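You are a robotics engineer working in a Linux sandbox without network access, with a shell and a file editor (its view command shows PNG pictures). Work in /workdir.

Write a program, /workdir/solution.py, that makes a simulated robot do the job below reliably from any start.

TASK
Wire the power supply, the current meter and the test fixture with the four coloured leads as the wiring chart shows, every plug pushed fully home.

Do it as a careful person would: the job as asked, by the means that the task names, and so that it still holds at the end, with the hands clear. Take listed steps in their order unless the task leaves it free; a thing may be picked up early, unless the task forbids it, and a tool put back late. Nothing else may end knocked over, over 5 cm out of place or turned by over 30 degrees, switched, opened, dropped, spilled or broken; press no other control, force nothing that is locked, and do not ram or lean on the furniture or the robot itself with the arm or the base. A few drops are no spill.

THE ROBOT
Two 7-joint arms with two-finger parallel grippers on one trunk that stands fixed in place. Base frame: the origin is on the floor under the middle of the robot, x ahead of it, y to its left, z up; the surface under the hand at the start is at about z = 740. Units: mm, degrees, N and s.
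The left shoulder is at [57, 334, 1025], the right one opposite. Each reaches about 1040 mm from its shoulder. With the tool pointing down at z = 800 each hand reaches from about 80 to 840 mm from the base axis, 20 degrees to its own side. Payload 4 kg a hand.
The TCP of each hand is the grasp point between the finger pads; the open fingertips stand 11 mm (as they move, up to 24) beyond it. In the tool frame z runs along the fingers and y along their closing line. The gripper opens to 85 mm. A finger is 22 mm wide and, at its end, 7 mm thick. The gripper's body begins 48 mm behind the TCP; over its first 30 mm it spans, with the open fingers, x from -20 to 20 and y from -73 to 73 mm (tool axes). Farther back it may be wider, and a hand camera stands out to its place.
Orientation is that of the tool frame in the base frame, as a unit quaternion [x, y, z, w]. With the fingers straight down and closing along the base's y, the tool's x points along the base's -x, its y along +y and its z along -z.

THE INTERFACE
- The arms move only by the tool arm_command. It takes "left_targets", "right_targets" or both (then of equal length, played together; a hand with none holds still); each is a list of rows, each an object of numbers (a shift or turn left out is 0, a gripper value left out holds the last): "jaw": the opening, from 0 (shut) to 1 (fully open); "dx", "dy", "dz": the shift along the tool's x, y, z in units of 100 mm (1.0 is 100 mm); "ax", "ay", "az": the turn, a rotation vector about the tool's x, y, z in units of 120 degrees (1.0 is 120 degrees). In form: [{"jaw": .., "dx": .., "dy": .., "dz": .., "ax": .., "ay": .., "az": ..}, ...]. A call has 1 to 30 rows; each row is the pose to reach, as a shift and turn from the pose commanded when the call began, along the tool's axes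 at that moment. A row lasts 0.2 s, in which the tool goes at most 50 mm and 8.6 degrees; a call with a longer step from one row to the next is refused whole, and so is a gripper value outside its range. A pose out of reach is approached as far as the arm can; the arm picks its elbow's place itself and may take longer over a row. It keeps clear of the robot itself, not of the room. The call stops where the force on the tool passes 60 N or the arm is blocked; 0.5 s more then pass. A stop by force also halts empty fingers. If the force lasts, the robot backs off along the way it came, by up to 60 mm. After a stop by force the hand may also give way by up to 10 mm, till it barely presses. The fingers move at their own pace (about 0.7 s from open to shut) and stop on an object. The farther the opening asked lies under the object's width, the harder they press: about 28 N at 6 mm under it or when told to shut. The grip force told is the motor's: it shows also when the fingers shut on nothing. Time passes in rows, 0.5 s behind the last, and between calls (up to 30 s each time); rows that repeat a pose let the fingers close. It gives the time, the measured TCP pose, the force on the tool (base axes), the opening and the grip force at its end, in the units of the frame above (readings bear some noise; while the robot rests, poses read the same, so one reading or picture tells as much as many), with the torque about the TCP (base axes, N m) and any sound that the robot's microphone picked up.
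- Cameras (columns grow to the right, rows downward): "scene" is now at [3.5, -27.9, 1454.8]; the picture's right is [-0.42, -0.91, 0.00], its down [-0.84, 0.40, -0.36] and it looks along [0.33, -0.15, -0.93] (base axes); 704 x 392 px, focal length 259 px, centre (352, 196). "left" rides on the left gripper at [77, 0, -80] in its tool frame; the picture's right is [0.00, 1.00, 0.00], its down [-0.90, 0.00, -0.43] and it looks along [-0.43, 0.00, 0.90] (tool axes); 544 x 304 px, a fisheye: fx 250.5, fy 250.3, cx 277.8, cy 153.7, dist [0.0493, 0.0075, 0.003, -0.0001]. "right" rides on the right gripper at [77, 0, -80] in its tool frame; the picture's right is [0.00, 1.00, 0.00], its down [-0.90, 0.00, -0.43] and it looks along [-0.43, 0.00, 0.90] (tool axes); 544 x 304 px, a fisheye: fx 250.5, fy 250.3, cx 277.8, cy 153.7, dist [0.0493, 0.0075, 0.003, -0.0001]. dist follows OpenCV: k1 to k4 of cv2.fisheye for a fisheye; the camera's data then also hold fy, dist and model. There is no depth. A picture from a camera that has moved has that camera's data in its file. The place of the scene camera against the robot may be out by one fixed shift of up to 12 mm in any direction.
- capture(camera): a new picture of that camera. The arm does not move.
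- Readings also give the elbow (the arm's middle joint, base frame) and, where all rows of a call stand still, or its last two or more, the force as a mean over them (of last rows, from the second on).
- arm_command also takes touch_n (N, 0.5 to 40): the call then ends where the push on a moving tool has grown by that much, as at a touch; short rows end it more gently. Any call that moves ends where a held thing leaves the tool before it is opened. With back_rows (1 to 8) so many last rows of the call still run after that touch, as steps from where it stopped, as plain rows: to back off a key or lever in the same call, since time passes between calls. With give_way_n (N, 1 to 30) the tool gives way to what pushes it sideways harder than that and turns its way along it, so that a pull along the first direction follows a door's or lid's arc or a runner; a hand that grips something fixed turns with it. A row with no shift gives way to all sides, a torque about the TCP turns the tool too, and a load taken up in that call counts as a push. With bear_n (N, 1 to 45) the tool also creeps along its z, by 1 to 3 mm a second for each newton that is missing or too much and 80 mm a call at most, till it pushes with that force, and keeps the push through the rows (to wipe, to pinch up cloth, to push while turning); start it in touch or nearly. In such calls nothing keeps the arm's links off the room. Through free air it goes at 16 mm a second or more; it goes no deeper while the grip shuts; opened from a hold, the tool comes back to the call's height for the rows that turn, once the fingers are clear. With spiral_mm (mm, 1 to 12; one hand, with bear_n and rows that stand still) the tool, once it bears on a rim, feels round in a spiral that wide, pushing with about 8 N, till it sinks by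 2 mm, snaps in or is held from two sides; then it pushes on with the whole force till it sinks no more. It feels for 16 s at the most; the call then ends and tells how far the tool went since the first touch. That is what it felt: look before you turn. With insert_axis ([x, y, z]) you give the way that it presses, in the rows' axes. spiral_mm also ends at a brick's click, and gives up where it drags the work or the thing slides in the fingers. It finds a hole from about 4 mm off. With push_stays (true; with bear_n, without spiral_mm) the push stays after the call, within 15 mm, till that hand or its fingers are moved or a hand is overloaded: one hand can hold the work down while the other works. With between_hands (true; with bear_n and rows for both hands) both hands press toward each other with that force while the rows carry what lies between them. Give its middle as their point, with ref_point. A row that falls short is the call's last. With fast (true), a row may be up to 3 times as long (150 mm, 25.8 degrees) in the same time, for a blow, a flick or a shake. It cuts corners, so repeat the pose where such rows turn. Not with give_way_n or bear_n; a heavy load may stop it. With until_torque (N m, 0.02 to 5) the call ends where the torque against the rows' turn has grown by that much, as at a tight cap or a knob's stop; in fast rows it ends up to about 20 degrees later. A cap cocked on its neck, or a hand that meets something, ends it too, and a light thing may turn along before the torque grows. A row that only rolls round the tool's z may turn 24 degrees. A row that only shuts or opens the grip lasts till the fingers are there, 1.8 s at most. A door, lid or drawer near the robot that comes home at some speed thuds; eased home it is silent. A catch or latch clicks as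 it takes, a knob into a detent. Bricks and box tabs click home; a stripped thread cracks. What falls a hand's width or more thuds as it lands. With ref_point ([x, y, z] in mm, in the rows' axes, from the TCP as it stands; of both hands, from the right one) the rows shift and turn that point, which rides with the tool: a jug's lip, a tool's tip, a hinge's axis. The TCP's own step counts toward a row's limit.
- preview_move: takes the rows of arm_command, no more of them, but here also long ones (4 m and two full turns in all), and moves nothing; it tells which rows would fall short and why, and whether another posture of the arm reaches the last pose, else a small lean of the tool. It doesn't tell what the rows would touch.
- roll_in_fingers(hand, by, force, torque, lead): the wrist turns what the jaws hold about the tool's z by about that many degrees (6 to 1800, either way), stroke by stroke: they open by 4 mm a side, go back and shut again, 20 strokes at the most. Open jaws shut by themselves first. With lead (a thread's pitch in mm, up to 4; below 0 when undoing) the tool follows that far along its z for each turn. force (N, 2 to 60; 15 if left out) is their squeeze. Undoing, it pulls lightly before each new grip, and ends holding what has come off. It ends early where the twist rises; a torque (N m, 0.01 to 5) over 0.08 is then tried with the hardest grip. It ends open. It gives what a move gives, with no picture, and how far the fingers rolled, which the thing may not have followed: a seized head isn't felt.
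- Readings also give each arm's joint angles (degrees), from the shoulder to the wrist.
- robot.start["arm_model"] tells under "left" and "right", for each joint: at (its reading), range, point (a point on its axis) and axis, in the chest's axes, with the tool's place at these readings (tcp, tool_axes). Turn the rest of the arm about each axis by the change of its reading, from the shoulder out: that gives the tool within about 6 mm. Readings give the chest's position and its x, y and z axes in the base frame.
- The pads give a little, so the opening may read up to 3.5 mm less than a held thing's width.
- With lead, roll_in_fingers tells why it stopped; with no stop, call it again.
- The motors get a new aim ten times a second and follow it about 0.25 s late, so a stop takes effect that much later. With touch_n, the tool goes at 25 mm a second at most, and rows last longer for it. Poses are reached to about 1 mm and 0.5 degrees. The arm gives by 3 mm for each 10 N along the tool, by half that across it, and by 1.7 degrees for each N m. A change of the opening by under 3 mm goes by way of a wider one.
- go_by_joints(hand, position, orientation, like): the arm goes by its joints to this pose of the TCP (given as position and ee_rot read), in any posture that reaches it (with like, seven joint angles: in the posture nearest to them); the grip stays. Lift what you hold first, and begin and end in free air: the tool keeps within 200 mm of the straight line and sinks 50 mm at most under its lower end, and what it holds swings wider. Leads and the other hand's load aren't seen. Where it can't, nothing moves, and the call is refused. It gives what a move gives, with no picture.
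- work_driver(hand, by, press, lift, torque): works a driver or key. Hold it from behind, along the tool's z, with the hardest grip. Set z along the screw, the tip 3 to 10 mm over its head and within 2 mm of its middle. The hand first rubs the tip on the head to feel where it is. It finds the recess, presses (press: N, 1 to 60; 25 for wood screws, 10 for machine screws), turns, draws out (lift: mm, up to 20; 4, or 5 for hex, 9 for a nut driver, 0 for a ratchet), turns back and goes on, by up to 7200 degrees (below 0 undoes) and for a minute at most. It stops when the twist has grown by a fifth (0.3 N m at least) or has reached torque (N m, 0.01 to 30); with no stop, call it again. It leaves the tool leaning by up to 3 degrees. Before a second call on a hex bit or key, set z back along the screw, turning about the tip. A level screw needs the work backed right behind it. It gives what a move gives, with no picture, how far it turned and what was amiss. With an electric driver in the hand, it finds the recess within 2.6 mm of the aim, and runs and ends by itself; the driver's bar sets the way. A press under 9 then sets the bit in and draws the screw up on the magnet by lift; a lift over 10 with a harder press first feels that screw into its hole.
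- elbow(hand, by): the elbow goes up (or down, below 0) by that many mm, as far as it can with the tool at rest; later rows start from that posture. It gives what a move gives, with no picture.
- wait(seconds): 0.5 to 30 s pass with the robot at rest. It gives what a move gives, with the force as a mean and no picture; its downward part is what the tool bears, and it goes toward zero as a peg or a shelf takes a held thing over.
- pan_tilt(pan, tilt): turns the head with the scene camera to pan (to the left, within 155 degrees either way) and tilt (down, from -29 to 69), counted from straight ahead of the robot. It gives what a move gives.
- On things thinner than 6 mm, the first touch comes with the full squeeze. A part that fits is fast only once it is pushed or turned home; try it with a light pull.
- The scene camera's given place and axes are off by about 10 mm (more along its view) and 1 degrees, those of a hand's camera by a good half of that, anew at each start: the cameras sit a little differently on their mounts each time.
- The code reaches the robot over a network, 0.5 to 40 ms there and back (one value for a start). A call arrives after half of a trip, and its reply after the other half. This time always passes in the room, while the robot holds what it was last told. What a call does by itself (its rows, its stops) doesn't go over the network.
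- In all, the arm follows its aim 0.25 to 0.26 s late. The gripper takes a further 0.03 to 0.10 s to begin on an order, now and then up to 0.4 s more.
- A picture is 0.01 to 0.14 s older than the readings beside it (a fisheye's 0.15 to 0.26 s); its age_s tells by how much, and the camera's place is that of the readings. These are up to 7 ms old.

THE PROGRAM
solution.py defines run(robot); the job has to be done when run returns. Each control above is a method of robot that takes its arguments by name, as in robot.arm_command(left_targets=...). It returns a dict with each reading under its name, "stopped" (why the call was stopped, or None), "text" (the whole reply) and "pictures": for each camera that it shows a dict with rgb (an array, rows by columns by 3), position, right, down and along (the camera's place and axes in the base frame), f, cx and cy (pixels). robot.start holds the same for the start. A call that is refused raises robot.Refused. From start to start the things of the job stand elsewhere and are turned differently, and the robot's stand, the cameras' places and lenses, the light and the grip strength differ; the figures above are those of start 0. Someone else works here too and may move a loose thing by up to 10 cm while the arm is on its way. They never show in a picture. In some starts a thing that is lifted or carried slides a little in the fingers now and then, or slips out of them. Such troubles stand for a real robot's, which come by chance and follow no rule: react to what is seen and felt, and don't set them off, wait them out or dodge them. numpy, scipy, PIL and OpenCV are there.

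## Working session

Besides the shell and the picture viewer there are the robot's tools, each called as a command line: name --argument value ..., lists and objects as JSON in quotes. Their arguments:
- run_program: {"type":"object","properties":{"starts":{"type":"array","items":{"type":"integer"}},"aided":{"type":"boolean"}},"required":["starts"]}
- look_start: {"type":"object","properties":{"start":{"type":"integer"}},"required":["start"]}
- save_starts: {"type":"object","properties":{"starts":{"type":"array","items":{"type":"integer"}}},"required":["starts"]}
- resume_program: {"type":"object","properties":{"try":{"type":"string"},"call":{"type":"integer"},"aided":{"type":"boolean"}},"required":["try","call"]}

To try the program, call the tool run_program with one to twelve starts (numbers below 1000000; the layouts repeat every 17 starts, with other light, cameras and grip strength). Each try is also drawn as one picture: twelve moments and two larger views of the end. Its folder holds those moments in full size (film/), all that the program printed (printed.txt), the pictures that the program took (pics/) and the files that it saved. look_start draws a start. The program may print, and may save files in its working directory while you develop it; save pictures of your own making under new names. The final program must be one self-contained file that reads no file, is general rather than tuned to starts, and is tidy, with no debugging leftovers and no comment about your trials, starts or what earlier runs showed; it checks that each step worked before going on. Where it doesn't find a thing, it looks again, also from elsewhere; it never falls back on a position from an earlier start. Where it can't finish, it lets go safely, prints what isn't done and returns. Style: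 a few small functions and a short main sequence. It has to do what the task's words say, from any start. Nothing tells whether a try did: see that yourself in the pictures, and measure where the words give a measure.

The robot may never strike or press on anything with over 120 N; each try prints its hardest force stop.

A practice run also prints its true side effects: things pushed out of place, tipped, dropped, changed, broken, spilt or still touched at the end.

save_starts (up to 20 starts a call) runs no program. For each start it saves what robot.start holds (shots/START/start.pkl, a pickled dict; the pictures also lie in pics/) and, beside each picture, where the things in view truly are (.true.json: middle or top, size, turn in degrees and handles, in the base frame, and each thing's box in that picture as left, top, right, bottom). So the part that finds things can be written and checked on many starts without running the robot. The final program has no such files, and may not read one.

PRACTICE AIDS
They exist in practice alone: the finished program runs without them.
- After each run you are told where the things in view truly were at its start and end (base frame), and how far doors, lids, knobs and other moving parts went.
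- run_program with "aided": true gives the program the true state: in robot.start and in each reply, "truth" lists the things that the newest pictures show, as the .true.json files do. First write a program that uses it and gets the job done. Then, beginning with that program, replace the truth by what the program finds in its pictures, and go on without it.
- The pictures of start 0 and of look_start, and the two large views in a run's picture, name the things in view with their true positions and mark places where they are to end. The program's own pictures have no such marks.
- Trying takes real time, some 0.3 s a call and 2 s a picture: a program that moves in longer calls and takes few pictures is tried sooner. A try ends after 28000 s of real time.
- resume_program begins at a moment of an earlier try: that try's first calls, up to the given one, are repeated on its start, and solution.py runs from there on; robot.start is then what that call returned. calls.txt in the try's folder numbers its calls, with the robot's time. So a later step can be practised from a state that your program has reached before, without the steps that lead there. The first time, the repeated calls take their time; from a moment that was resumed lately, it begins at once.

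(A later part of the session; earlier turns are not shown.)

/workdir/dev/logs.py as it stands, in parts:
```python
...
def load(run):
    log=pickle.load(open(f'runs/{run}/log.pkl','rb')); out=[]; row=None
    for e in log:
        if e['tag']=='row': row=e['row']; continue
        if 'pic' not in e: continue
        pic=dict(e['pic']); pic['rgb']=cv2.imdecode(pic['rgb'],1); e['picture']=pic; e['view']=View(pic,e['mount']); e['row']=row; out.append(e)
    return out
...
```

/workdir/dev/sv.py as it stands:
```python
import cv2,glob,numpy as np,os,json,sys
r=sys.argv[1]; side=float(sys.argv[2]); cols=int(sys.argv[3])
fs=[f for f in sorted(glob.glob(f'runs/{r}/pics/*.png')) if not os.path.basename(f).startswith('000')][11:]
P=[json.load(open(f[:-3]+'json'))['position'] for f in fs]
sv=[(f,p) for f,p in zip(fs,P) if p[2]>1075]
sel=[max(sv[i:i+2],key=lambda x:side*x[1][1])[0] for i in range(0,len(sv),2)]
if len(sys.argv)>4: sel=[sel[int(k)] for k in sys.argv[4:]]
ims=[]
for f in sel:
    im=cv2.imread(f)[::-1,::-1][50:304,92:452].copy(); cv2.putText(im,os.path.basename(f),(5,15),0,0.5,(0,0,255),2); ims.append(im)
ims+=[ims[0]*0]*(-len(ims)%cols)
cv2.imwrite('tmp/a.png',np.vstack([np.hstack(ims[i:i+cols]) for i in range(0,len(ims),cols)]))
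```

View /workdir/tmp/b.png

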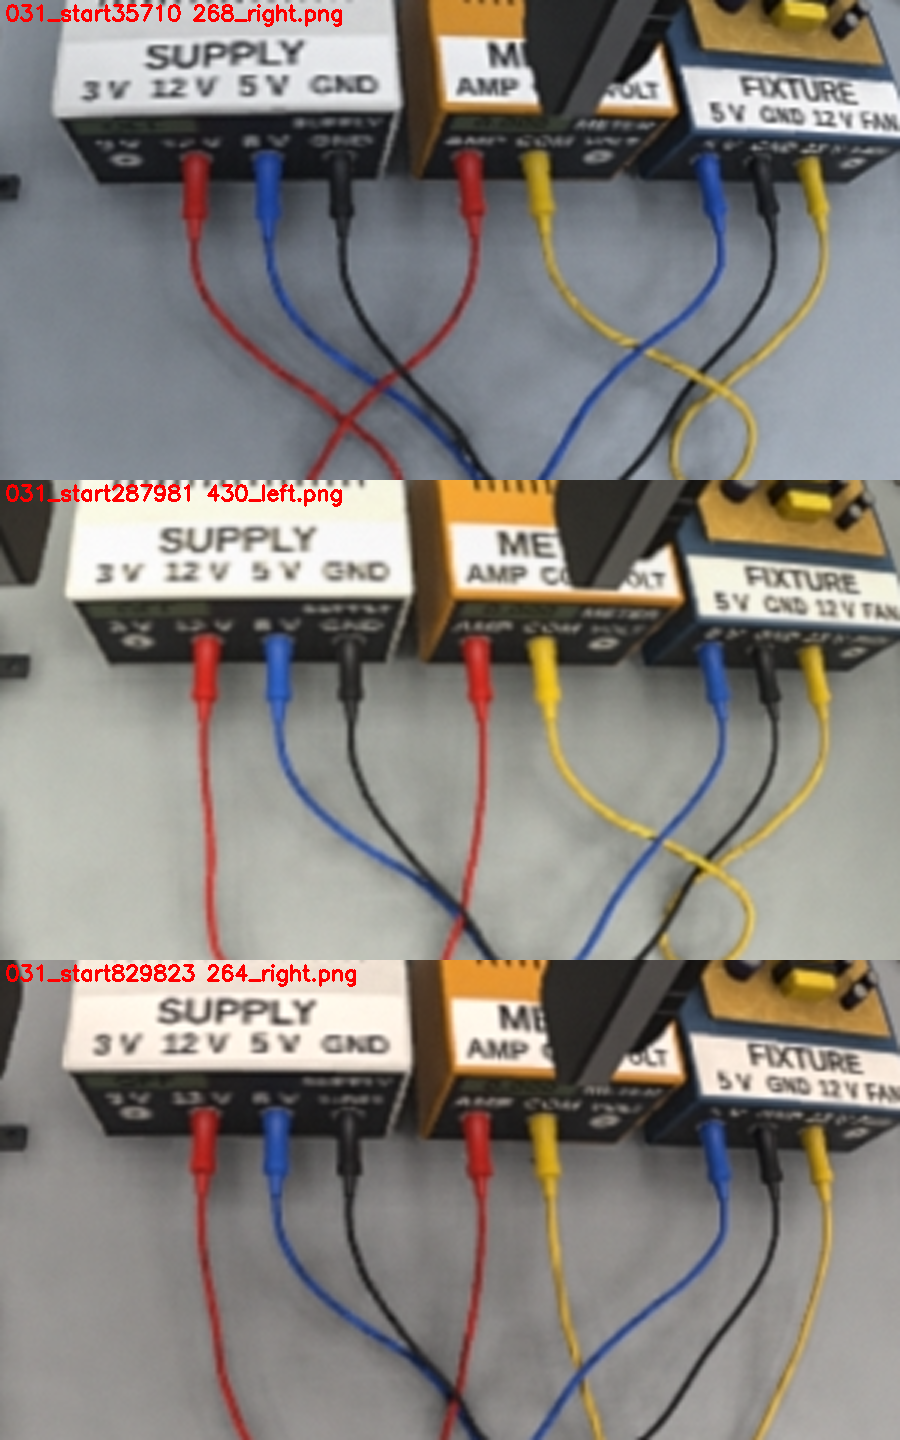

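View /workdir/tmp/a.png

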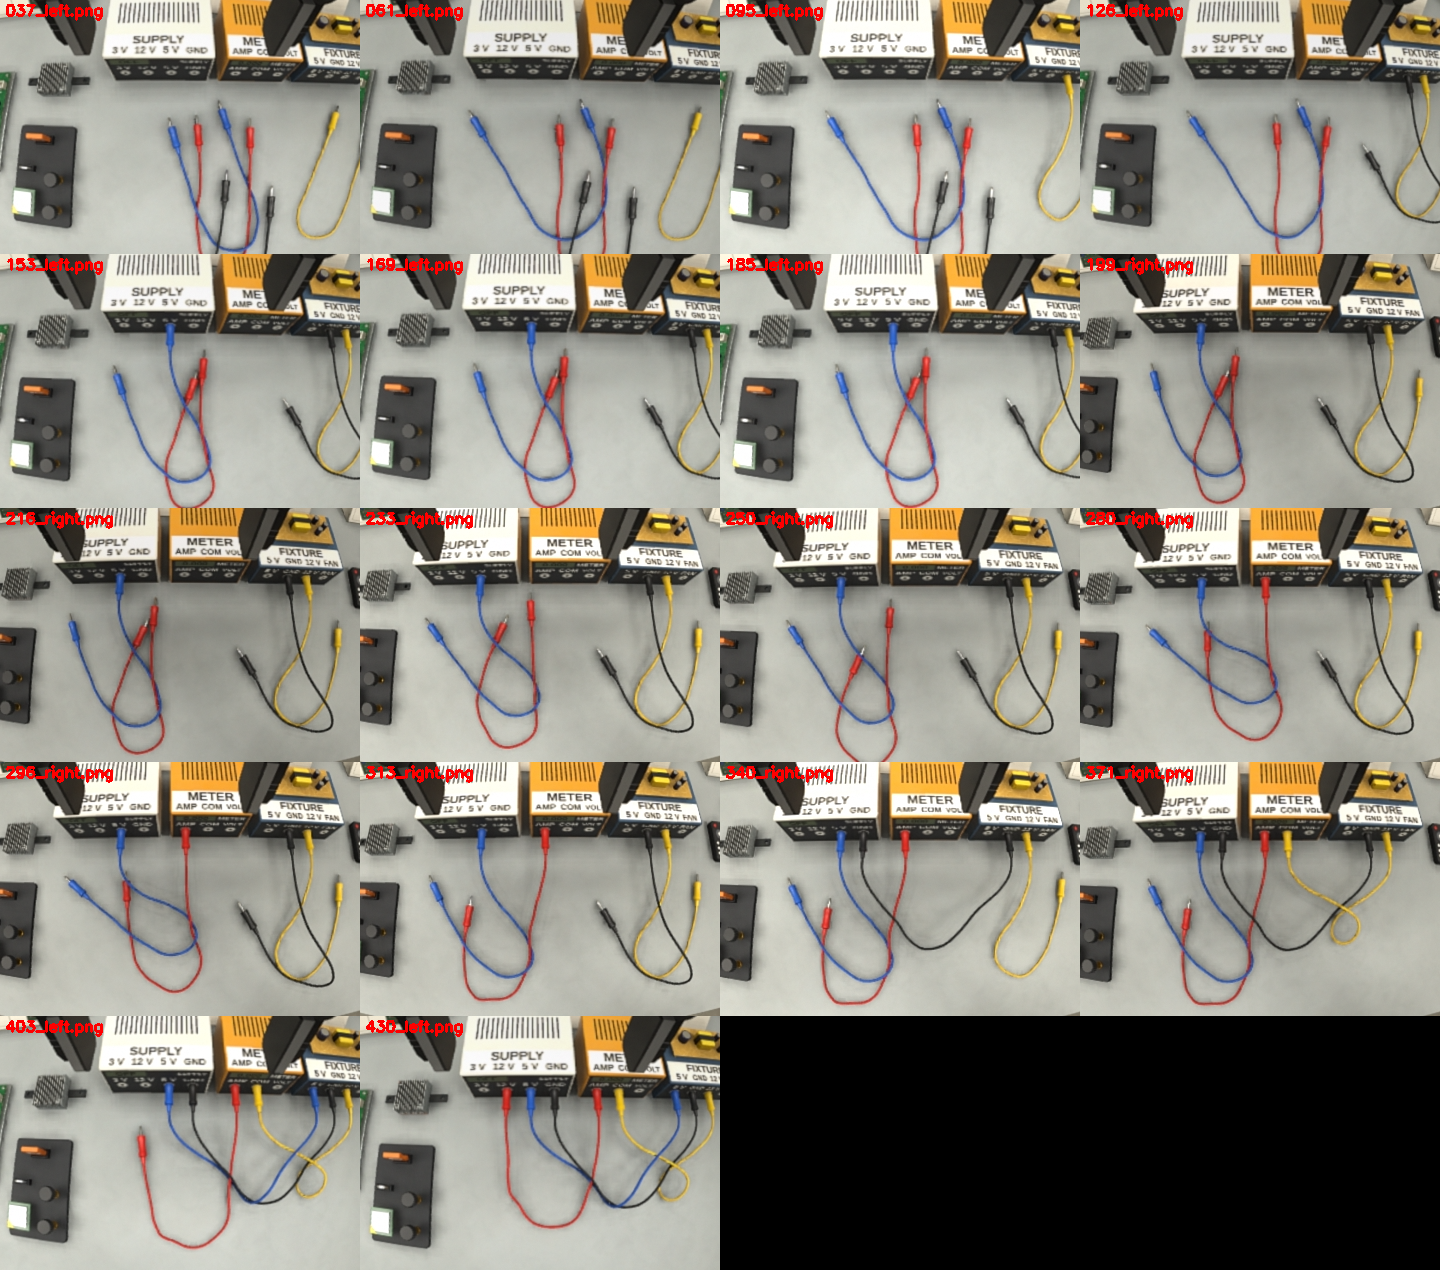

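```bash
cd /workdir && python3 - <<'E'
import os,re,random
used={int(m.group(1)) for d in os.listdir('runs') if (m:=re.search(r'start(\d+)',d))}
used|={int(d) for d in os.listdir('shots') if d.isdigit()}
c=[522167, 867914, 280871, 726442, 61182]
print([x in used for x in c])
random.seed(77)
out=[]
for lay in (1,1,7,8,9,10,11):
    while True:
        x=random.randrange(2000,999000)
        if x%17==lay and x not in used: out.append(x); break
print(c+out)
E
cmp solution.py tmp/final_031.py && echo same
```

```text
[False, False, False, False, False]
[522167, 867914, 280871, 726442, 61182, 204511, 579752, 77374, 733099, 946926, 626239, 893021]
same
```

run_program --starts '[522167,867914,280871,726442,61182,204511,579752,77374,733099,946926,626239,893021]' --aided false

```text
start 522167: the program ran to its end; ended at 452 s after 249 calls; force stops 0; side effects: none; picture: runs/032_start522167/film.png
truly, at the start (base frame, mm): blue lead middle [330.0, 210.0, 742.0]; blue plug middle [459.0, 217.0, 746.0], turned -105.0 degrees; blue plug middle [439.0, 141.0, 746.0], turned -105.0 degrees; red lead middle [335.0, 65.0, 742.0]; red plug middle [459.0, 101.0, 746.0], turned -91.0 degrees; red plug middle [457.0, 23.0, 746.0], turned -91.0 degrees; black lead middle [246.0, -91.0, 742.0]; black plug middle [349.0, -12.0, 746.0], turned -70.0 degrees; black plug middle [375.0, -86.0, 746.0], turned -70.0 degrees; yellow lead middle [252.0, -198.0, 742.0]; yellow plug middle [372.0, -151.0, 746.0], turned -86.0 degrees; yellow plug middle [377.0, -229.0, 746.0], turned -86.0 degrees; remote middle [500.0, -287.0, 748.0], turned -4.0 degrees; thumb nut middle [344.0, 310.0, 764.0], turned -90.0 degrees; flash module middle [404.0, 340.0, 767.0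], turned -90.0 degrees; thumb nut middle [298.0, 310.0, 764.0], turned -90.0 degrees
truly, at the end (base frame, mm): blue lead middle [394.0, 37.0, 765.0]; blue plug middle [497.0, -83.0, 776.0], turned -90.0 degrees; blue plug middle [497.0, 143.0, 776.0], turned -90.0 degrees; red lead middle [390.0, 76.0, 760.0]; red plug middle [497.0, 177.0, 776.0], turned -90.0 degrees; red plug middle [497.0, 47.0, 776.0], turned -90.0 degrees; black lead middle [389.0, -5.0, 759.0]; black plug middle [497.0, 109.0, 776.0], turned -90.0 degrees; black plug middle [497.0, -117.0, 776.0], turned -90.0 degrees; yellow lead middle [381.0, -68.0, 758.0]; yellow plug middle [497.0, 13.0, 776.0], turned -90.0 degrees; yellow plug middle [498.0, -151.0, 776.0], turned -90.0 degrees; mainboard middle [435.0, 515.0, 762.0], turned -90.0 degrees; brown mailer left back ear middle [446.0, -456.0, 741.0], turned to 0.0 degrees (shut 90.0, open 0.0); brown mailer left outer wall middle [364.0, -447.0, 741.0], turned to -0.0 degrees (shut 90.0, open 0.0); flash module middle [404.0, 340.0, 767.0], turned -90.0 degrees
truly, parts that move: brown mailer left inner wall turns from 90 (shut) to 0 (open) degrees: 0 at the start, 0 to 0 on the way, 0 at the end; brown mailer left back ear turns from 90 (shut) to 0 (open) degrees: 0 at the start, 0 to 0 on the way, 0 at the end; brown mailer left outer wall turns from 90 (shut) to 0 (open) degrees: -0 at the start, -0 to -0 on the way, -0 at the end; brown mailer left wall top turns from 90 (shut) to 0 (open) degrees: 0 at the start, 0 to 0 on the way, 0 at the end; brown mailer back wall turns from 90 (shut) to 0 (open) degrees: -0 at the start, -0 to -0 on the way, -0 at the end; brown mailer left front ear turns from 90 (shut) to 0 (open) degrees: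 -0 at the start, -0 to -0 on the way, -0 at the end
All four leads are plugged in as the chart shows.

start 867914: the program ran to its end; ended at 455 s after 247 calls; force stops 0; side effects: none; picture: runs/032_start867914/film.png
truly, at the start (base frame, mm): blue lead middle [335.0, 158.0, 743.0]; blue plug middle [427.0, 259.0, 746.0], turned -53.0 degrees; blue plug middle [452.0, 186.0, 746.0], turned -57.0 degrees; red lead middle [322.0, 83.0, 744.0]; red plug middle [458.0, 103.0, 746.0], turned -96.0 degrees; red plug middle [429.0, 37.0, 746.0], turned -90.0 degrees; black lead middle [306.0, -97.0, 746.0]; black plug middle [400.0, -13.0, 746.0], turned -65.0 degrees; black plug middle [433.0, -83.0, 746.0], turned -65.0 degrees; yellow lead middle [235.0, -119.0, 742.0]; yellow plug middle [363.0, -135.0, 746.0], turned -115.0 degrees; yellow plug middle [330.0, -206.0, 746.0], turned -115.0 degrees; flash module middle [404.0, 340.0, 767.0], turned -90.0 degrees; thumb nut middle [344.0, 310.0, 764.0], turned -90.0 degrees; large heat sink middle [505.0, 335.0, 755.0], turned -90.0 degrees; clock cell middle [358.0, 366.0, 758.0], turned -90.0 degrees
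truly, at the end (base frame, mm): blue lead middle [397.0, 35.0, 765.0]; blue plug middle [497.0, -83.0, 776.0], turned -90.0 degrees; blue plug middle [497.0, 143.0, 776.0], turned -90.0 degrees; red lead middle [392.0, 74.0, 760.0]; red plug middle [497.0, 177.0, 776.0], turned -90.0 degrees; red plug middle [497.0, 47.0, 776.0], turned -90.0 degrees; black lead middle [389.0, -5.0, 761.0]; black plug middle [497.0, 109.0, 776.0], turned -90.0 degrees; black plug middle [497.0, -117.0, 776.0], turned -90.0 degrees; yellow lead middle [381.0, -68.0, 758.0]; yellow plug middle [497.0, 13.0, 776.0], turned -90.0 degrees; yellow plug middle [497.0, -151.0, 776.0], turned -90.0 degrees; mainboard middle [435.0, 515.0, 762.0], turned -90.0 degrees; brown mailer left back ear middle [446.0, -457.0, 741.0], turned to 0.0 degrees (shut 90.0, open 0.0); brown mailer left outer wall middle [364.0, -447.0, 741.0], turned to -0.0 degrees (shut 90.0, open 0.0); flash module middle [404.0, 340.0, 767.0], turned -90.0 degrees
truly, parts that move: brown mailer left inner wall turns from 90 (shut) to 0 (open) degrees: 0 at the start, 0 to 0 on the way, 0 at the end; brown mailer left back ear turns from 90 (shut) to 0 (open) degrees: 0 at the start, 0 to 0 on the way, 0 at the end; brown mailer left outer wall turns from 90 (shut) to 0 (open) degrees: -0 at the start, -0 to -0 on the way, -0 at the end; brown mailer left wall top turns from 90 (shut) to 0 (open) degrees: 0 at the start, 0 to 0 on the way, 0 at the end; brown mailer back wall turns from 90 (shut) to 0 (open) degrees: -0 at the start, -0 to -0 on the way, -0 at the end
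All four leads are plugged in as the chart shows.

start 280871: the program ran to its end; ended at 454 s after 249 calls; force stops 0; side effects: none; picture: runs/032_start280871/film.png
truly, at the start (base frame, mm): blue lead middle [296.0, 181.0, 742.0]; blue plug middle [421.0, 214.0, 746.0], turned -93.0 degrees; blue plug middle [417.0, 136.0, 746.0], turned -93.0 degrees; red lead middle [302.0, 73.0, 742.0]; red plug middle [430.0, 95.0, 746.0], turned -98.0 degrees; red plug middle [419.0, 17.0, 746.0], turned -98.0 degrees; black lead middle [318.0, -52.0, 742.0]; black plug middle [440.0, -13.0, 746.0], turned -90.0 degrees; black plug middle [440.0, -91.0, 746.0], turned -90.0 degrees; yellow lead middle [324.0, -193.0, 742.0]; yellow plug middle [443.0, -144.0, 746.0], turned -85.0 degrees; yellow plug middle [450.0, -222.0, 746.0], turned -85.0 degrees; large heat sink middle [505.0, 335.0, 755.0], turned -90.0 degrees; flash module middle [404.0, 340.0, 767.0], turned -90.0 degrees; thumb nut middle [344.0, 310.0, 764.0], turned -90.0 degrees; thumb nut middle [298.0, 310.0, 764.0], turned -90.0 degrees
truly, at the end (base frame, mm): blue lead middle [394.0, 36.0, 765.0]; blue plug middle [497.0, -83.0, 776.0], turned -91.0 degrees; blue plug middle [497.0, 143.0, 776.0], turned -90.0 degrees; red lead middle [390.0, 76.0, 761.0]; red plug middle [497.0, 177.0, 776.0], turned -90.0 degrees; red plug middle [497.0, 47.0, 776.0], turned -90.0 degrees; black lead middle [389.0, -5.0, 759.0]; black plug middle [497.0, 109.0, 776.0], turned -90.0 degrees; black plug middle [497.0, -117.0, 776.0], turned -90.0 degrees; yellow lead middle [400.0, -73.0, 760.0]; yellow plug middle [497.0, -151.0, 776.0], turned -90.0 degrees; yellow plug middle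 [497.0, 13.0, 776.0], turned -90.0 degrees; mainboard middle [435.0, 515.0, 762.0], turned -90.0 degrees; brown mailer left back ear middle [446.0, -457.0, 741.0], turned to 0.0 degrees (shut 90.0, open 0.0); brown mailer left outer wall middle [364.0, -447.0, 741.0], turned to -0.0 degrees (shut 90.0, open 0.0); flash module middle [404.0, 340.0, 767.0], turned -90.0 degrees
truly, parts that move: brown mailer left back ear turns from 90 (shut) to 0 (open) degrees: 0 at the start, 0 to 0 on the way, 0 at the end; brown mailer left outer wall turns from 90 (shut) to 0 (open) degrees: -0 at the start, -0 to -0 on the way, -0 at the end; brown mailer left wall top turns from 90 (shut) to 0 (open) degrees: 0 at the start, 0 to 0 on the way, 0 at the end; brown mailer back wall turns from 90 (shut) to 0 (open) degrees: -0 at the start, -0 to -0 on the way, -0 at the end; brown mailer left inner wall turns from 90 (shut) to 0 (open) degrees: 0 at the start, 0 to 0 on the way, 0 at the end
All four leads are plugged in as the chart shows.

start 726442: the program ran to its end; ended at 447 s after 247 calls; force stops 0; side effects: none; picture: runs/032_start726442/film.png
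truly, at the start (base frame, mm): blue lead middle [289.0, 174.0, 742.0]; blue plug middle [409.0, 223.0, 746.0], turned -85.0 degrees; blue plug middle [415.0, 145.0, 746.0], turned -85.0 degrees; red lead middle [308.0, 43.0, 742.0]; red plug middle [426.0, 96.0, 746.0], turned -83.0 degrees; red plug middle [435.0, 18.0, 746.0], turned -83.0 degrees; black lead middle [281.0, -50.0, 742.0]; black plug middle [406.0, -17.0, 746.0], turned -93.0 degrees; black plug middle [402.0, -95.0, 746.0], turned -93.0 degrees; yellow lead middle [249.0, -168.0, 742.0]; yellow plug middle [374.0, -138.0, 746.0], turned -94.0 degrees; yellow plug middle [368.0, -216.0, 746.0], turned -94.0 degrees; flash module middle [404.0, 340.0, 767.0], turned -90.0 degrees; thumb nut middle [344.0, 310.0, 764.0], turned -90.0 degrees; large heat sink middle [505.0, 335.0, 755.0], turned -90.0 degrees; clock cell middle [358.0, 366.0, 758.0], turned -90.0 degrees
truly, at the end (base frame, mm): blue lead middle [401.0, 32.0, 767.0]; blue plug middle [498.0, -83.0, 776.0], turned -90.0 degrees; blue plug middle [497.0, 143.0, 776.0], turned -90.0 degrees; red lead middle [378.0, 113.0, 758.0]; red plug middle [497.0, 177.0, 776.0], turned -90.0 degrees; red plug middle [497.0, 47.0, 776.0], turned -90.0 degrees; black lead middle [389.0, -4.0, 759.0]; black plug middle [497.0, 109.0, 776.0], turned -90.0 degrees; black plug middle [498.0, -117.0, 776.0], turned -90.0 degrees; yellow lead middle [380.0, -68.0, 758.0]; yellow plug middle [497.0, 13.0, 776.0], turned -90.0 degrees; yellow plug middle [497.0, -151.0, 776.0], turned -90.0 degrees; mainboard middle [435.0, 515.0, 762.0], turned -90.0 degrees; brown mailer left back ear middle [446.0, -456.0, 741.0], turned to 0.0 degrees (shut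 90.0, open 0.0); brown mailer left outer wall middle [364.0, -447.0, 741.0], turned to -0.0 degrees (shut 90.0, open 0.0); flash module middle [404.0, 340.0, 767.0], turned -90.0 degrees
truly, parts that move: brown mailer left inner wall turns from 90 (shut) to 0 (open) degrees: 0 at the start, 0 to 0 on the way, 0 at the end; brown mailer left back ear turns from 90 (shut) to 0 (open) degrees: 0 at the start, 0 to 0 on the way, 0 at the end; brown mailer left outer wall turns from 90 (shut) to 0 (open) degrees: -0 at the start, -0 to -0 on the way, -0 at the end; brown mailer left wall top turns from 90 (shut) to 0 (open) degrees: 0 at the start, 0 to 0 on the way, 0 at the end; brown mailer back wall turns from 90 (shut) to 0 (open) degrees: -0 at the start, -0 to -0 on the way, -0 at the end; brown mailer left front ear turns from 90 (shut) to 0 (open) degrees: -0 at the start, -0 to -0 on the way, -0 at the end
All four leads are plugged in as the chart shows.

start 61182: the program ran to its end; ended at 472 s after 241 calls; force stops 0; side effects: none; picture: runs/032_start61182/film.png
truly, at the start (base frame, mm): blue lead middle [379.0, 161.0, 742.0]; blue plug middle [486.0, 233.0, 746.0], turned -74.0 degrees; blue plug middle [508.0, 158.0, 746.0], turned -74.0 degrees; red lead middle [428.0, 22.0, 742.0]; red plug middle [530.0, 101.0, 746.0], turned -70.0 degrees; red plug middle [558.0, 28.0, 746.0], turned -70.0 degrees; black lead middle [351.0, 3.0, 743.0]; black plug middle [476.0, 43.0, 746.0], turned -87.0 degrees; black plug middle [472.0, -32.0, 746.0], turned -88.0 degrees; yellow lead middle [377.0, -165.0, 742.0]; yellow plug middle [506.0, -164.0, 746.0], turned -107.0 degrees; yellow plug middle [483.0, -239.0, 746.0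], turned -107.0 degrees; thumb nut middle [398.0, 310.0, 764.0], turned -90.0 degrees; thumb nut middle [444.0, 310.0, 764.0], turned -90.0 degrees; flash module middle [504.0, 340.0, 767.0], turned -90.0 degrees; processor middle [406.0, 364.0, 761.0], turned -90.0 degrees
truly, at the end (base frame, mm): blue lead middle [503.0, 29.0, 768.0]; blue plug middle [597.0, -83.0, 776.0], turned -90.0 degrees; blue plug middle [597.0, 143.0, 776.0], turned -90.0 degrees; red lead middle [478.0, 114.0, 758.0]; red plug middle [597.0, 177.0, 776.0], turned -90.0 degrees; red plug middle [597.0, 47.0, 776.0], turned -90.0 degrees; black lead middle [512.0, -2.0, 764.0]; black plug middle [597.0, -117.0, 776.0], turned -90.0 degrees; black plug middle [597.0, 109.0, 776.0], turned -90.0 degrees; yellow lead middle [480.0, -68.0, 758.0]; yellow plug middle [597.0, 13.0, 776.0], turned -90.0 degrees; yellow plug middle [597.0, -151.0, 776.0], turned -90.0 degrees; brown mailer left front ear middle [382.0, -457.0, 741.0], turned to -0.0 degrees (shut 90.0, open 0.0); processor middle [406.0, 364.0, 761.0], turned -90.0 degrees; brown mailer left outer wall middle [464.0, -447.0, 741.0], turned to -0.0 degrees (shut 90.0, open 0.0); brown mailer left wall top middle [464.0, -414.0, 741.0], turned to 0.0 degrees (shut 90.0, open 0.0)
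truly, parts that move: brown mailer left front ear turns from 90 (shut) to 0 (open) degrees: -0 at the start, -0 to -0 on the way, -0 at the end; brown mailer left outer wall turns from 90 (shut) to 0 (open) degrees: -0 at the start, -0 to -0 on the way, -0 at the end; brown mailer left wall top turns from 90 (shut) to 0 (open) degrees: 0 at the start, 0 to 0 on the way, 0 at the end; brown mailer front wall turns from 90 (shut) to 0 (open) degrees: 0 at the start, 0 to 0 on the way, 0 at the end; brown mailer left inner wall turns from 90 (shut) to 0 (open) degrees: 0 at the start, 0 to 0 on the way, 0 at the end
All four leads are plugged in as the chart shows.

start 204511: the program ran to its end; ended at 798 s after 382 calls; force stops 0; side effects: none; picture: runs/032_start204511/film.png
truly, at the start (base frame, mm): blue lead middle [419.0, 115.0, 744.0]; blue plug middle [522.0, 190.0, 746.0], turned -74.0 degrees; blue plug middle [550.0, 114.0, 746.0], turned -75.0 degrees; red lead middle [400.0, 116.0, 743.0]; red plug middle [526.0, 153.0, 746.0], turned -86.0 degrees; red plug middle [521.0, 73.0, 746.0], turned -94.0 degrees; black lead middle [308.0, 99.0, 740.0]; black plug middle [443.0, 114.0, 746.0], turned -96.0 degrees; black plug middle [415.0, 45.0, 746.0], turned -96.0 degrees; yellow lead middle [416.0, -59.0, 742.0]; yellow plug middle [542.0, -86.0, 746.0], turned -120.0 degrees; yellow plug middle [504.0, -153.0, 746.0], turned -120.0 degrees; thumb nut middle [444.0, 360.0, 764.0], turned -90.0 degrees; thumb nut middle [398.0, 360.0, 764.0], turned -90.0 degrees; flash module middle [504.0, 390.0, 767.0], turned -90.0 degrees; processor middle [406.0, 414.0, 761.0], turned -90.0 degrees
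truly, at the end (base frame, mm): blue lead middle [494.0, 84.0, 765.0]; blue plug middle [597.0, -33.0, 776.0], turned -91.0 degrees; blue plug middle [597.0, 193.0, 776.0], turned -90.0 degrees; red lead middle [490.0, 129.0, 759.0]; red plug middle [597.0, 227.0, 776.0], turned -90.0 degrees; red plug middle [597.0, 97.0, 776.0], turned -90.0 degrees; black lead middle [493.0, 51.0, 763.0]; black plug middle [597.0, -67.0, 776.0], turned -90.0 degrees; black plug middle [597.0, 159.0, 776.0], turned 90.0 degrees; yellow lead middle [501.0, -20.0, 762.0]; yellow plug middle [597.0, -101.0, 776.0], turned -90.0 degrees; yellow plug middle [597.0, 63.0, 776.0], turned -90.0 degrees; processor middle [406.0, 414.0, 761.0], turned -90.0 degrees; clock cell middle [458.0, 416.0, 758.0], turned -90.0 degrees; thumb nut middle [398.0, 360.0, 764.0], turned -90.0 degrees; thumb nut middle [444.0, 360.0, 764.0], turned -90.0 degrees
truly, parts that move: brown mailer front wall turns from 90 (shut) to 0 (open) degrees: 0 at the start, 0 to 0 on the way, 0 at the end; brown mailer left front ear turns from 90 (shut) to 0 (open) degrees: -0 at the start, -0 to -0 on the way, -0 at the end; brown mailer left outer wall turns from 90 (shut) to 0 (open) degrees: -0 at the start, -0 to -0 on the way, -0 at the end; brown mailer left inner wall turns from 90 (shut) to 0 (open) degrees: 0 at the start, 0 to 0 on the way, 0 at the end; brown mailer left wall top turns from 90 (shut) to 0 (open) degrees: 0 at the start, 0 to 0 on the way, 0 at the end
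All four leads are plugged in as the chart shows.

start 579752: the program ran to its end; ended at 737 s after 344 calls; force stops 0; side effects: none; picture: runs/032_start579752/film.png
truly, at the start (base frame, mm): blue lead middle [419.0, 115.0, 744.0]; blue plug middle [522.0, 190.0, 746.0], turned -74.0 degrees; blue plug middle [550.0, 114.0, 746.0], turned -75.0 degrees; red lead middle [400.0, 116.0, 743.0]; red plug middle [526.0, 153.0, 746.0], turned -86.0 degrees; red plug middle [521.0, 73.0, 746.0], turned -94.0 degrees; black lead middle [308.0, 99.0, 740.0]; black plug middle [443.0, 114.0, 746.0], turned -96.0 degrees; black plug middle [415.0, 45.0, 746.0], turned -96.0 degrees; yellow lead middle [416.0, -59.0, 742.0]; yellow plug middle [542.0, -86.0, 746.0], turned -120.0 degrees; yellow plug middle [504.0, -153.0, 746.0], turned -120.0 degrees; thumb nut middle [444.0, 360.0, 764.0], turned -90.0 degrees; thumb nut middle [398.0, 360.0, 764.0], turned -90.0 degrees; flash module middle [504.0, 390.0, 767.0], turned -90.0 degrees; processor middle [406.0, 414.0, 761.0], turned -90.0 degrees
truly, at the end (base frame, mm): blue lead middle [498.0, 74.0, 769.0]; blue plug middle [597.0, -33.0, 776.0], turned -90.0 degrees; blue plug middle [597.0, 193.0, 776.0], turned -90.0 degrees; red lead middle [478.0, 155.0, 758.0]; red plug middle [597.0, 227.0, 776.0], turned -90.0 degrees; red plug middle [597.0, 97.0, 776.0], turned -90.0 degrees; black lead middle [493.0, 55.0, 769.0]; black plug middle [597.0, -67.0, 776.0], turned -90.0 degrees; black plug middle [597.0, 159.0, 776.0], turned 90.0 degrees; yellow lead middle [500.0, -19.0, 764.0]; yellow plug middle [597.0, -101.0, 776.0], turned -90.0 degrees; yellow plug middle [597.0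, 63.0, 776.0], turned -90.0 degrees; processor middle [406.0, 414.0, 761.0], turned -90.0 degrees; clock cell middle [458.0, 416.0, 758.0], turned -90.0 degrees; thumb nut middle [398.0, 360.0, 764.0], turned -90.0 degrees; thumb nut middle [444.0, 360.0, 764.0], turned -90.0 degrees
truly, parts that move: brown mailer front wall turns from 90 (shut) to 0 (open) degrees: 0 at the start, 0 to 0 on the way, 0 at the end; brown mailer left front ear turns from 90 (shut) to 0 (open) degrees: -0 at the start, -0 to -0 on the way, -0 at the end; brown mailer left outer wall turns from 90 (shut) to 0 (open) degrees: -0 at the start, -0 to -0 on the way, -0 at the end; brown mailer left inner wall turns from 90 (shut) to 0 (open) degrees: 0 at the start, 0 to 0 on the way, 0 at the end; brown mailer left wall top turns from 90 (shut) to 0 (open) degrees: 0 at the start, 0 to 0 on the way, 0 at the end
All four leads are plugged in as the chart shows.

start 77374: the program ran to its end; ended at 544 s after 282 calls; force stops 0; side effects: none; picture: runs/032_start77374/film.png
truly, at the start (base frame, mm): blue lead middle [363.0, 235.0, 742.0]; blue plug middle [492.0, 239.0, 746.0], turned -109.0 degrees; blue plug middle [467.0, 165.0, 746.0], turned -109.0 degrees; red lead middle [353.0, 109.0, 742.0]; red plug middle [482.0, 118.0, 746.0], turned -104.0 degrees; red plug middle [464.0, 42.0, 746.0], turned -104.0 degrees; black lead middle [314.0, -94.0, 743.0]; black plug middle [410.0, -7.0, 746.0], turned -65.0 degrees; black plug middle [442.0, -78.0, 746.0], turned -65.0 degrees; yellow lead middle [367.0, -132.0, 743.0]; yellow plug middle [494.0, -151.0, 746.0], turned -116.0 degrees; yellow plug middle [460.0, -221.0, 746.0], turned -116.0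 degrees; flash module middle [454.0, 340.0, 767.0], turned -90.0 degrees; thumb nut middle [394.0, 310.0, 764.0], turned -90.0 degrees; thumb nut middle [348.0, 310.0, 764.0], turned -90.0 degrees; clock cell middle [408.0, 366.0, 758.0], turned -90.0 degrees
truly, at the end (base frame, mm): blue lead middle [449.0, 31.0, 777.0]; blue plug middle [547.0, -83.0, 776.0], turned -90.0 degrees; blue plug middle [547.0, 143.0, 776.0], turned -90.0 degrees; red lead middle [428.0, 108.0, 757.0]; red plug middle [547.0, 177.0, 776.0], turned -90.0 degrees; red plug middle [547.0, 47.0, 776.0], turned -90.0 degrees; black lead middle [439.0, -6.0, 758.0]; black plug middle [547.0, 109.0, 776.0], turned -90.0 degrees; black plug middle [548.0, -117.0, 776.0], turned -90.0 degrees; yellow lead middle [454.0, -62.0, 761.0]; yellow plug middle [547.0, -151.0, 776.0], turned -90.0 degrees; yellow plug middle [547.0, 13.0, 776.0], turned -90.0 degrees; brown mailer left outer wall middle [414.0, -447.0, 741.0], turned to -0.0 degrees (shut 90.0, open 0.0); mainboard middle [485.0, 515.0, 762.0], turned -90.0 degrees; clock cell middle [408.0, 366.0, 758.0], turned -90.0 degrees; brown mailer left wall top middle [414.0, -414.0, 741.0], turned to 0.0 degrees (shut 90.0, open 0.0)
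truly, parts that move: brown mailer left outer wall turns from 90 (shut) to 0 (open) degrees: -0 at the start, -0 to -0 on the way, -0 at the end; brown mailer left wall top turns from 90 (shut) to 0 (open) degrees: 0 at the start, 0 to 0 on the way, 0 at the end; brown mailer left back ear turns from 90 (shut) to 0 (open) degrees: 0 at the start, 0 to 0 on the way, 0 at the end; brown mailer left inner wall turns from 90 (shut) to 0 (open) degrees: 0 at the start, 0 to 0 on the way, 0 at the end
All four leads are plugged in as the chart shows.

start 733099: the program ran to its end; ended at 547 s after 290 calls; force stops 0; side effects: none; picture: runs/032_start733099/film.png
truly, at the start (base frame, mm): blue lead middle [343.0, 136.0, 744.0]; blue plug middle [466.0, 172.0, 746.0], turned -89.0 degrees; blue plug middle [466.0, 94.0, 746.0], turned -92.0 degrees; red lead middle [340.0, 63.0, 742.0]; red plug middle [465.0, 30.0, 746.0], turned -122.0 degrees; red plug middle [423.0, -36.0, 746.0], turned -122.0 degrees; black lead middle [383.0, -87.0, 743.0]; black plug middle [508.0, -56.0, 746.0], turned -94.0 degrees; black plug middle [503.0, -134.0, 746.0], turned -94.0 degrees; yellow lead middle [390.0, -119.0, 742.0]; yellow plug middle [524.0, -89.0, 746.0], turned -89.0 degrees; yellow plug middle [501.0, -166.0, 746.0], turned -95.0 degrees; flash module middle [454.0, 290.0, 767.0], turned -90.0 degrees; thumb nut middle [394.0, 260.0, 764.0], turned -90.0 degrees; large heat sink middle [555.0, 285.0, 755.0], turned -90.0 degrees; clock cell middle [408.0, 316.0, 758.0], turned -90.0 degrees
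truly, at the end (base frame, mm): blue lead middle [444.0, -13.0, 765.0]; blue plug middle [548.0, -133.0, 776.0], turned -90.0 degrees; blue plug middle [547.0, 93.0, 776.0], turned -90.0 degrees; red lead middle [441.0, 26.0, 760.0]; red plug middle [547.0, 127.0, 776.0], turned -90.0 degrees; red plug middle [547.0, -3.0, 776.0], turned -90.0 degrees; black lead middle [439.0, -52.0, 759.0]; black plug middle [547.0, 59.0, 776.0], turned -90.0 degrees; black plug middle [547.0, -167.0, 776.0], turned -90.0 degrees; yellow lead middle [453.0, -109.0, 762.0]; yellow plug middle [548.0, -201.0, 776.0], turned -90.0 degrees; yellow plug middle [548.0, -37.0, 776.0], turned -90.0 degrees; brown mailer left wall top middle [414.0, -464.0, 741.0], turned to 0.0 degrees (shut 90.0, open 0.0); brown mailer left outer wall middle [414.0, -497.0, 741.0], turned to -0.0 degrees (shut 90.0, open 0.0); mainboard middle [485.0, 465.0, 762.0], turned -90.0 degrees; brown mailer left inner wall middle [414.0, -432.0, 741.0], turned to 0.0 degrees (shut 90.0, open 0.0)
truly, parts that move: brown mailer left inner wall turns from 90 (shut) to 0 (open) degrees: 0 at the start, 0 to 0 on the way, 0 at the end; brown mailer left wall top turns from 90 (shut) to 0 (open) degrees: 0 at the start, 0 to 0 on the way, 0 at the end; brown mailer left outer wall turns from 90 (shut) to 0 (open) degrees: -0 at the start, -0 to -0 on the way, -0 at the end; brown mailer left back ear turns from 90 (shut) to 0 (open) degrees: 0 at the start, 0 to 0 on the way, 0 at the end
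All four leads are plugged in as the chart shows.

start 946926: the program ran to its end; ended at 487 s after 247 calls; force stops 0; side effects: none; picture: runs/032_start946926/film.png
truly, at the start (base frame, mm): blue lead middle [281.0, 145.0, 742.0]; blue plug middle [380.0, 226.0, 746.0], turned -66.0 degrees; blue plug middle [412.0, 155.0, 746.0], turned -70.0 degrees; red lead middle [255.0, 121.0, 745.0]; red plug middle [377.0, 175.0, 746.0], turned -83.0 degrees; red plug middle [376.0, 102.0, 746.0], turned -75.0 degrees; black lead middle [323.0, 50.0, 742.0]; black plug middle [454.0, 45.0, 746.0], turned -105.0 degrees; black plug middle [424.0, -27.0, 746.0], turned -111.0 degrees; yellow lead middle [256.0, -151.0, 742.0]; yellow plug middle [340.0, -52.0, 746.0], turned -58.0 degrees; yellow plug middle [381.0, -118.0, 746.0], turned -58.0 degrees; flash module middle [404.0, 340.0, 767.0], turned -90.0 degrees; large heat sink middle [505.0, 335.0, 755.0], turned -90.0 degrees; thumb nut middle [344.0, 310.0, 764.0], turned -90.0 degrees; clock cell middle [358.0, 366.0, 758.0], turned -90.0 degrees
truly, at the end (base frame, mm): blue lead middle [397.0, 32.0, 767.0]; blue plug middle [497.0, -83.0, 776.0], turned -90.0 degrees; blue plug middle [497.0, 143.0, 776.0], turned -90.0 degrees; red lead middle [378.0, 112.0, 756.0]; red plug middle [497.0, 177.0, 776.0], turned -90.0 degrees; red plug middle [497.0, 47.0, 776.0], turned -90.0 degrees; black lead middle [391.0, 0.0, 762.0]; black plug middle [497.0, -117.0, 776.0], turned -90.0 degrees; black plug middle [497.0, 109.0, 776.0], turned 90.0 degrees; yellow lead middle [380.0, -69.0, 764.0]; yellow plug middle [497.0, 13.0, 776.0], turned -90.0 degrees; yellow plug middle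 [497.0, -151.0, 776.0], turned -90.0 degrees; mainboard middle [435.0, 515.0, 762.0], turned -90.0 degrees; brown mailer left back ear middle [446.0, -457.0, 741.0], turned to 0.0 degrees (shut 90.0, open 0.0); brown mailer left outer wall middle [364.0, -447.0, 741.0], turned to -0.0 degrees (shut 90.0, open 0.0); flash module middle [404.0, 340.0, 767.0], turned -90.0 degrees
truly, parts that move: brown mailer left back ear turns from 90 (shut) to 0 (open) degrees: 0 at the start, 0 to 0 on the way, 0 at the end; brown mailer left outer wall turns from 90 (shut) to 0 (open) degrees: -0 at the start, -0 to -0 on the way, -0 at the end; brown mailer left wall top turns from 90 (shut) to 0 (open) degrees: 0 at the start, 0 to 0 on the way, 0 at the end; brown mailer back wall turns from 90 (shut) to 0 (open) degrees: -0 at the start, -0 to -0 on the way, -0 at the end; brown mailer left inner wall turns from 90 (shut) to 0 (open) degrees: 0 at the start, 0 to 0 on the way, 0 at the end
All four leads are plugged in as the chart shows.

start 626239: the program ran to its end; ended at 507 s after 256 calls; force stops 0; side effects: none; picture: runs/032_start626239/film.png
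truly, at the start (base frame, mm): blue lead middle [391.0, 108.0, 742.0]; blue plug middle [519.0, 121.0, 746.0], turned -102.0 degrees; blue plug middle [503.0, 45.0, 746.0], turned -102.0 degrees; red lead middle [428.0, 66.0, 743.0]; red plug middle [556.0, 84.0, 746.0], turned -100.0 degrees; red plug middle [542.0, 7.0, 746.0], turned -100.0 degrees; black lead middle [347.0, -122.0, 742.0]; black plug middle [453.0, -50.0, 746.0], turned -73.0 degrees; black plug middle [476.0, -124.0, 746.0], turned -73.0 degrees; yellow lead middle [438.0, -254.0, 742.0]; yellow plug middle [560.0, -213.0, 746.0], turned -89.0 degrees; yellow plug middle [562.0, -291.0, 746.0], turned -89.0 degrees; thumb nut middle [444.0, 210.0, 764.0], turned -90.0 degrees; thumb nut middle [398.0, 210.0, 764.0], turned -90.0 degrees; flash module middle [504.0, 240.0, 767.0], turned -90.0 degrees; processor middle [406.0, 264.0, 761.0], turned -90.0 degrees
truly, at the end (base frame, mm): blue lead middle [500.0, -62.0, 768.0]; blue plug middle [597.0, -183.0, 776.0], turned -90.0 degrees; blue plug middle [597.0, 43.0, 776.0], turned -90.0 degrees; red lead middle [494.0, 8.0, 758.0]; red plug middle [598.0, -53.0, 776.0], turned -90.0 degrees; red plug middle [597.0, 77.0, 776.0], turned -90.0 degrees; black lead middle [513.0, -101.0, 762.0]; black plug middle [597.0, -217.0, 776.0], turned -90.0 degrees; black plug middle [597.0, 9.0, 776.0], turned -90.0 degrees; yellow lead middle [500.0, -172.0, 760.0]; yellow plug middle [598.0, -251.0, 776.0], turned -90.0 degrees; yellow plug middle [597.0, -87.0, 776.0], turned -90.0 degrees; brown mailer left inner wall middle [464.0, -482.0, 741.0], turned to 0.0 degrees (shut 90.0, open 0.0); brown mailer left wall top middle [464.0, -514.0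, 741.0], turned to 0.0 degrees (shut 90.0, open 0.0); brown mailer left outer wall middle [464.0, -547.0, 741.0], turned to -0.0 degrees (shut 90.0, open 0.0); brown mailer left front ear middle [383.0, -556.0, 741.0], turned to -0.0 degrees (shut 90.0, open 0.0)
truly, parts that move: brown mailer left inner wall turns from 90 (shut) to 0 (open) degrees: 0 at the start, 0 to 0 on the way, 0 at the end; brown mailer left wall top turns from 90 (shut) to 0 (open) degrees: 0 at the start, 0 to 0 on the way, 0 at the end; brown mailer left outer wall turns from 90 (shut) to 0 (open) degrees: -0 at the start, -0 to -0 on the way, -0 at the end; brown mailer left front ear turns from 90 (shut) to 0 (open) degrees: -0 at the start, -0 to -0 on the way, -0 at the end
All four leads are plugged in as the chart shows.

start 893021: the program ran to its end; ended at 493 s after 273 calls; force stops 0; side effects: none; picture: runs/032_start893021/film.png
truly, at the start (base frame, mm): blue lead middle [287.0, 235.0, 742.0]; blue plug middle [415.0, 254.0, 746.0], turned -99.0 degrees; blue plug middle [402.0, 177.0, 746.0], turned -99.0 degrees; red lead middle [329.0, 46.0, 742.0]; red plug middle [443.0, 108.0, 746.0], turned -78.0 degrees; red plug middle [457.0, 32.0, 746.0], turned -79.0 degrees; black lead middle [248.0, 65.0, 744.0]; black plug middle [377.0, 59.0, 746.0], turned -111.0 degrees; black plug middle [351.0, -12.0, 746.0], turned -110.0 degrees; yellow lead middle [331.0, -207.0, 742.0]; yellow plug middle [436.0, -132.0, 746.0], turned -72.0 degrees; yellow plug middle [460.0, -206.0, 746.0], turned -72.0 degrees; flash module middle [404.0, 340.0, 767.0], turned -90.0 degrees; large heat sink middle [505.0, 335.0, 755.0], turned -90.0 degrees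; thumb nut middle [344.0, 310.0, 764.0], turned -90.0 degrees; clock cell middle [358.0, 366.0, 758.0], turned -90.0 degrees
truly, at the end (base frame, mm): blue lead middle [401.0, 27.0, 770.0]; blue plug middle [497.0, -83.0, 776.0], turned -90.0 degrees; blue plug middle [497.0, 143.0, 776.0], turned -90.0 degrees; red lead middle [378.0, 111.0, 758.0]; red plug middle [497.0, 177.0, 776.0], turned -90.0 degrees; red plug middle [497.0, 47.0, 776.0], turned -90.0 degrees; black lead middle [412.0, -2.0, 763.0]; black plug middle [497.0, -117.0, 776.0], turned -90.0 degrees; black plug middle [497.0, 109.0, 776.0], turned -90.0 degrees; yellow lead middle [400.0, -73.0, 760.0]; yellow plug middle [497.0, -151.0, 776.0], turned -90.0 degrees; yellow plug middle [497.0, 13.0, 776.0], turned -90.0 degrees; mainboard middle [435.0, 515.0, 762.0], turned -90.0 degrees; brown mailer left back ear middle [446.0, -456.0, 741.0], turned to 0.0 degrees (shut 90.0, open 0.0); brown mailer left outer wall middle [364.0, -447.0, 741.0], turned to -0.0 degrees (shut 90.0, open 0.0); flash module middle [404.0, 340.0, 767.0], turned -90.0 degrees
truly, parts that move: brown mailer left inner wall turns from 90 (shut) to 0 (open) degrees: 0 at the start, 0 to 0 on the way, 0 at the end; brown mailer left back ear turns from 90 (shut) to 0 (open) degrees: 0 at the start, 0 to 0 on the way, 0 at the end; brown mailer left outer wall turns from 90 (shut) to 0 (open) degrees: -0 at the start, -0 to -0 on the way, -0 at the end; brown mailer left wall top turns from 90 (shut) to 0 (open) degrees: 0 at the start, 0 to 0 on the way, 0 at the end; brown mailer back wall turns from 90 (shut) to 0 (open) degrees: -0 at the start, -0 to -0 on the way, -0 at the end
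All four leads are plugged in as the chart shows.
```

```bash
cd /workdir && python3 dev/rounds.py $(ls runs | grep ^032); cat dev/rounds.py; python3 dev/sv.py 032_start204511 1 4; python3 - <<'E'
import cv2,glob,numpy as np,os,json
ims=[]
for r in sorted(d for d in os.listdir('runs') if d[:3] in ('031','032')):
    fs=sorted(glob.glob(f'runs/{r}/pics/*.png'))[-2:]
    f=max(fs,key=lambda f:json.load(open(f[:-3]+'json'))['position'][1])
    im=cv2.imread(f)[::-1,::-1][85:170,180:480]
    im=cv2.resize(im,None,fx=1.7,fy=1.7,interpolation=cv2.INTER_CUBIC).copy()
    cv2.putText(im,r[9:],(5,138),0,0.5,(0,0,255),2); ims.append(im)
cv2.imwrite('tmp/b.png',np.vstack([np.hstack(ims[i:i+3]) for i in range(0,24,3)]))
E
```

```text
032_start61182 8 3p+10 3p+9 3p+9 3p+10 3p+10 3p+10 3p+10 3p+7
032_start77374 10 3p+8 3p+9 0p+12 0p+13 3p+10 3p+10 3p+10 3p+10 3p+10 3p+10
032_start204511 17 2p+10[045] 3p+10 3p+8 3p+8 2p+4[162] 2p+5[178] 0p+8 2p+4[207] 2p+5[222] 0p+10 0p+12 3p+7 3p+10 3p+10 3p+9 3p+8 0p+13
032_start280871 8 3p+10 3p+10 3p+10 3p+10 3p+10 3p+10 3p+10 3p+8
032_start522167 8 3p+10 3p+10 3p+10 3p+10 3p+10 3p+8 3p+10 3p+10
032_start579752 15 2p+12[045] 3p+8 3p+9 3p+7 2p+4[155] 2p+4[171] 0p+10 0p+8 0p+12 0p+11 3p+10 3p+10 3p+10 3p+10 3p+10
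032_start626239 8 3p+8 3p+10 3p+10 3p+9 3p+10 3p+10 3p+9 3p+10
032_start726442 8 3p+10 3p+10 3p+10 3p+10 3p+10 3p+10 3p+9 3p+10
032_start733099 10 2p+12[045] 3p+7 3p+9 3p+9 3p+8 3p+10 3p+10 0p+11 3p+10 3p+10
032_start867914 8 3p+10 3p+10 3p+10 3p+10 3p+10 3p+10 3p+10 3p+10
032_start893021 9 3p+10 3p+10 3p+10 3p+10 3p+10 3p+10 3p+10 0p+11 3p+10
032_start946926 8 3p+10 3p+10 3p+10 3p+10 3p+10 3p+10 3p+7 3p+10
import sys,glob,json,os
for r in sorted(sys.argv[1:],key=lambda r:int(r.split('start')[1])):
    calls=[l.split()[-1] for l in open(f'runs/{r}/calls.txt')]
    idx=[i for i,c in enumerate(calls) if c=='capture']
    fs=[f for f in sorted(glob.glob(f'runs/{r}/pics/*.json')) if not os.path.basename(f).startswith('000')]
    assert len(fs)==len(idx),(r,len(fs),len(idx))
    z=[json.load(open(f))['position'][2] for f in fs]
    s='';out=[];last=None;cur=[]
    for k in range(11,len(z)):
        if z[k]>1075:
            if last is not None and idx[k]-idx[k-1]>2:
                out.append(f"{len(cur)}p+{idx[k]-idx[k-1]-2}"+(f"[{os.path.basename(cur[-1])[:3]}]" if cur and not(len(cur)==3 and idx[k]-idx[k-1]-2 in(7,8,9,10)) else ''))
            elif last is not None and k>12 and z[k-2]>1075 and idx[k]-idx[k-2]<=4: out.append('look')
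            cur=[];last=k
        else: cur.append(fs[k])
    print(r,len(out),' '.join(out))
```

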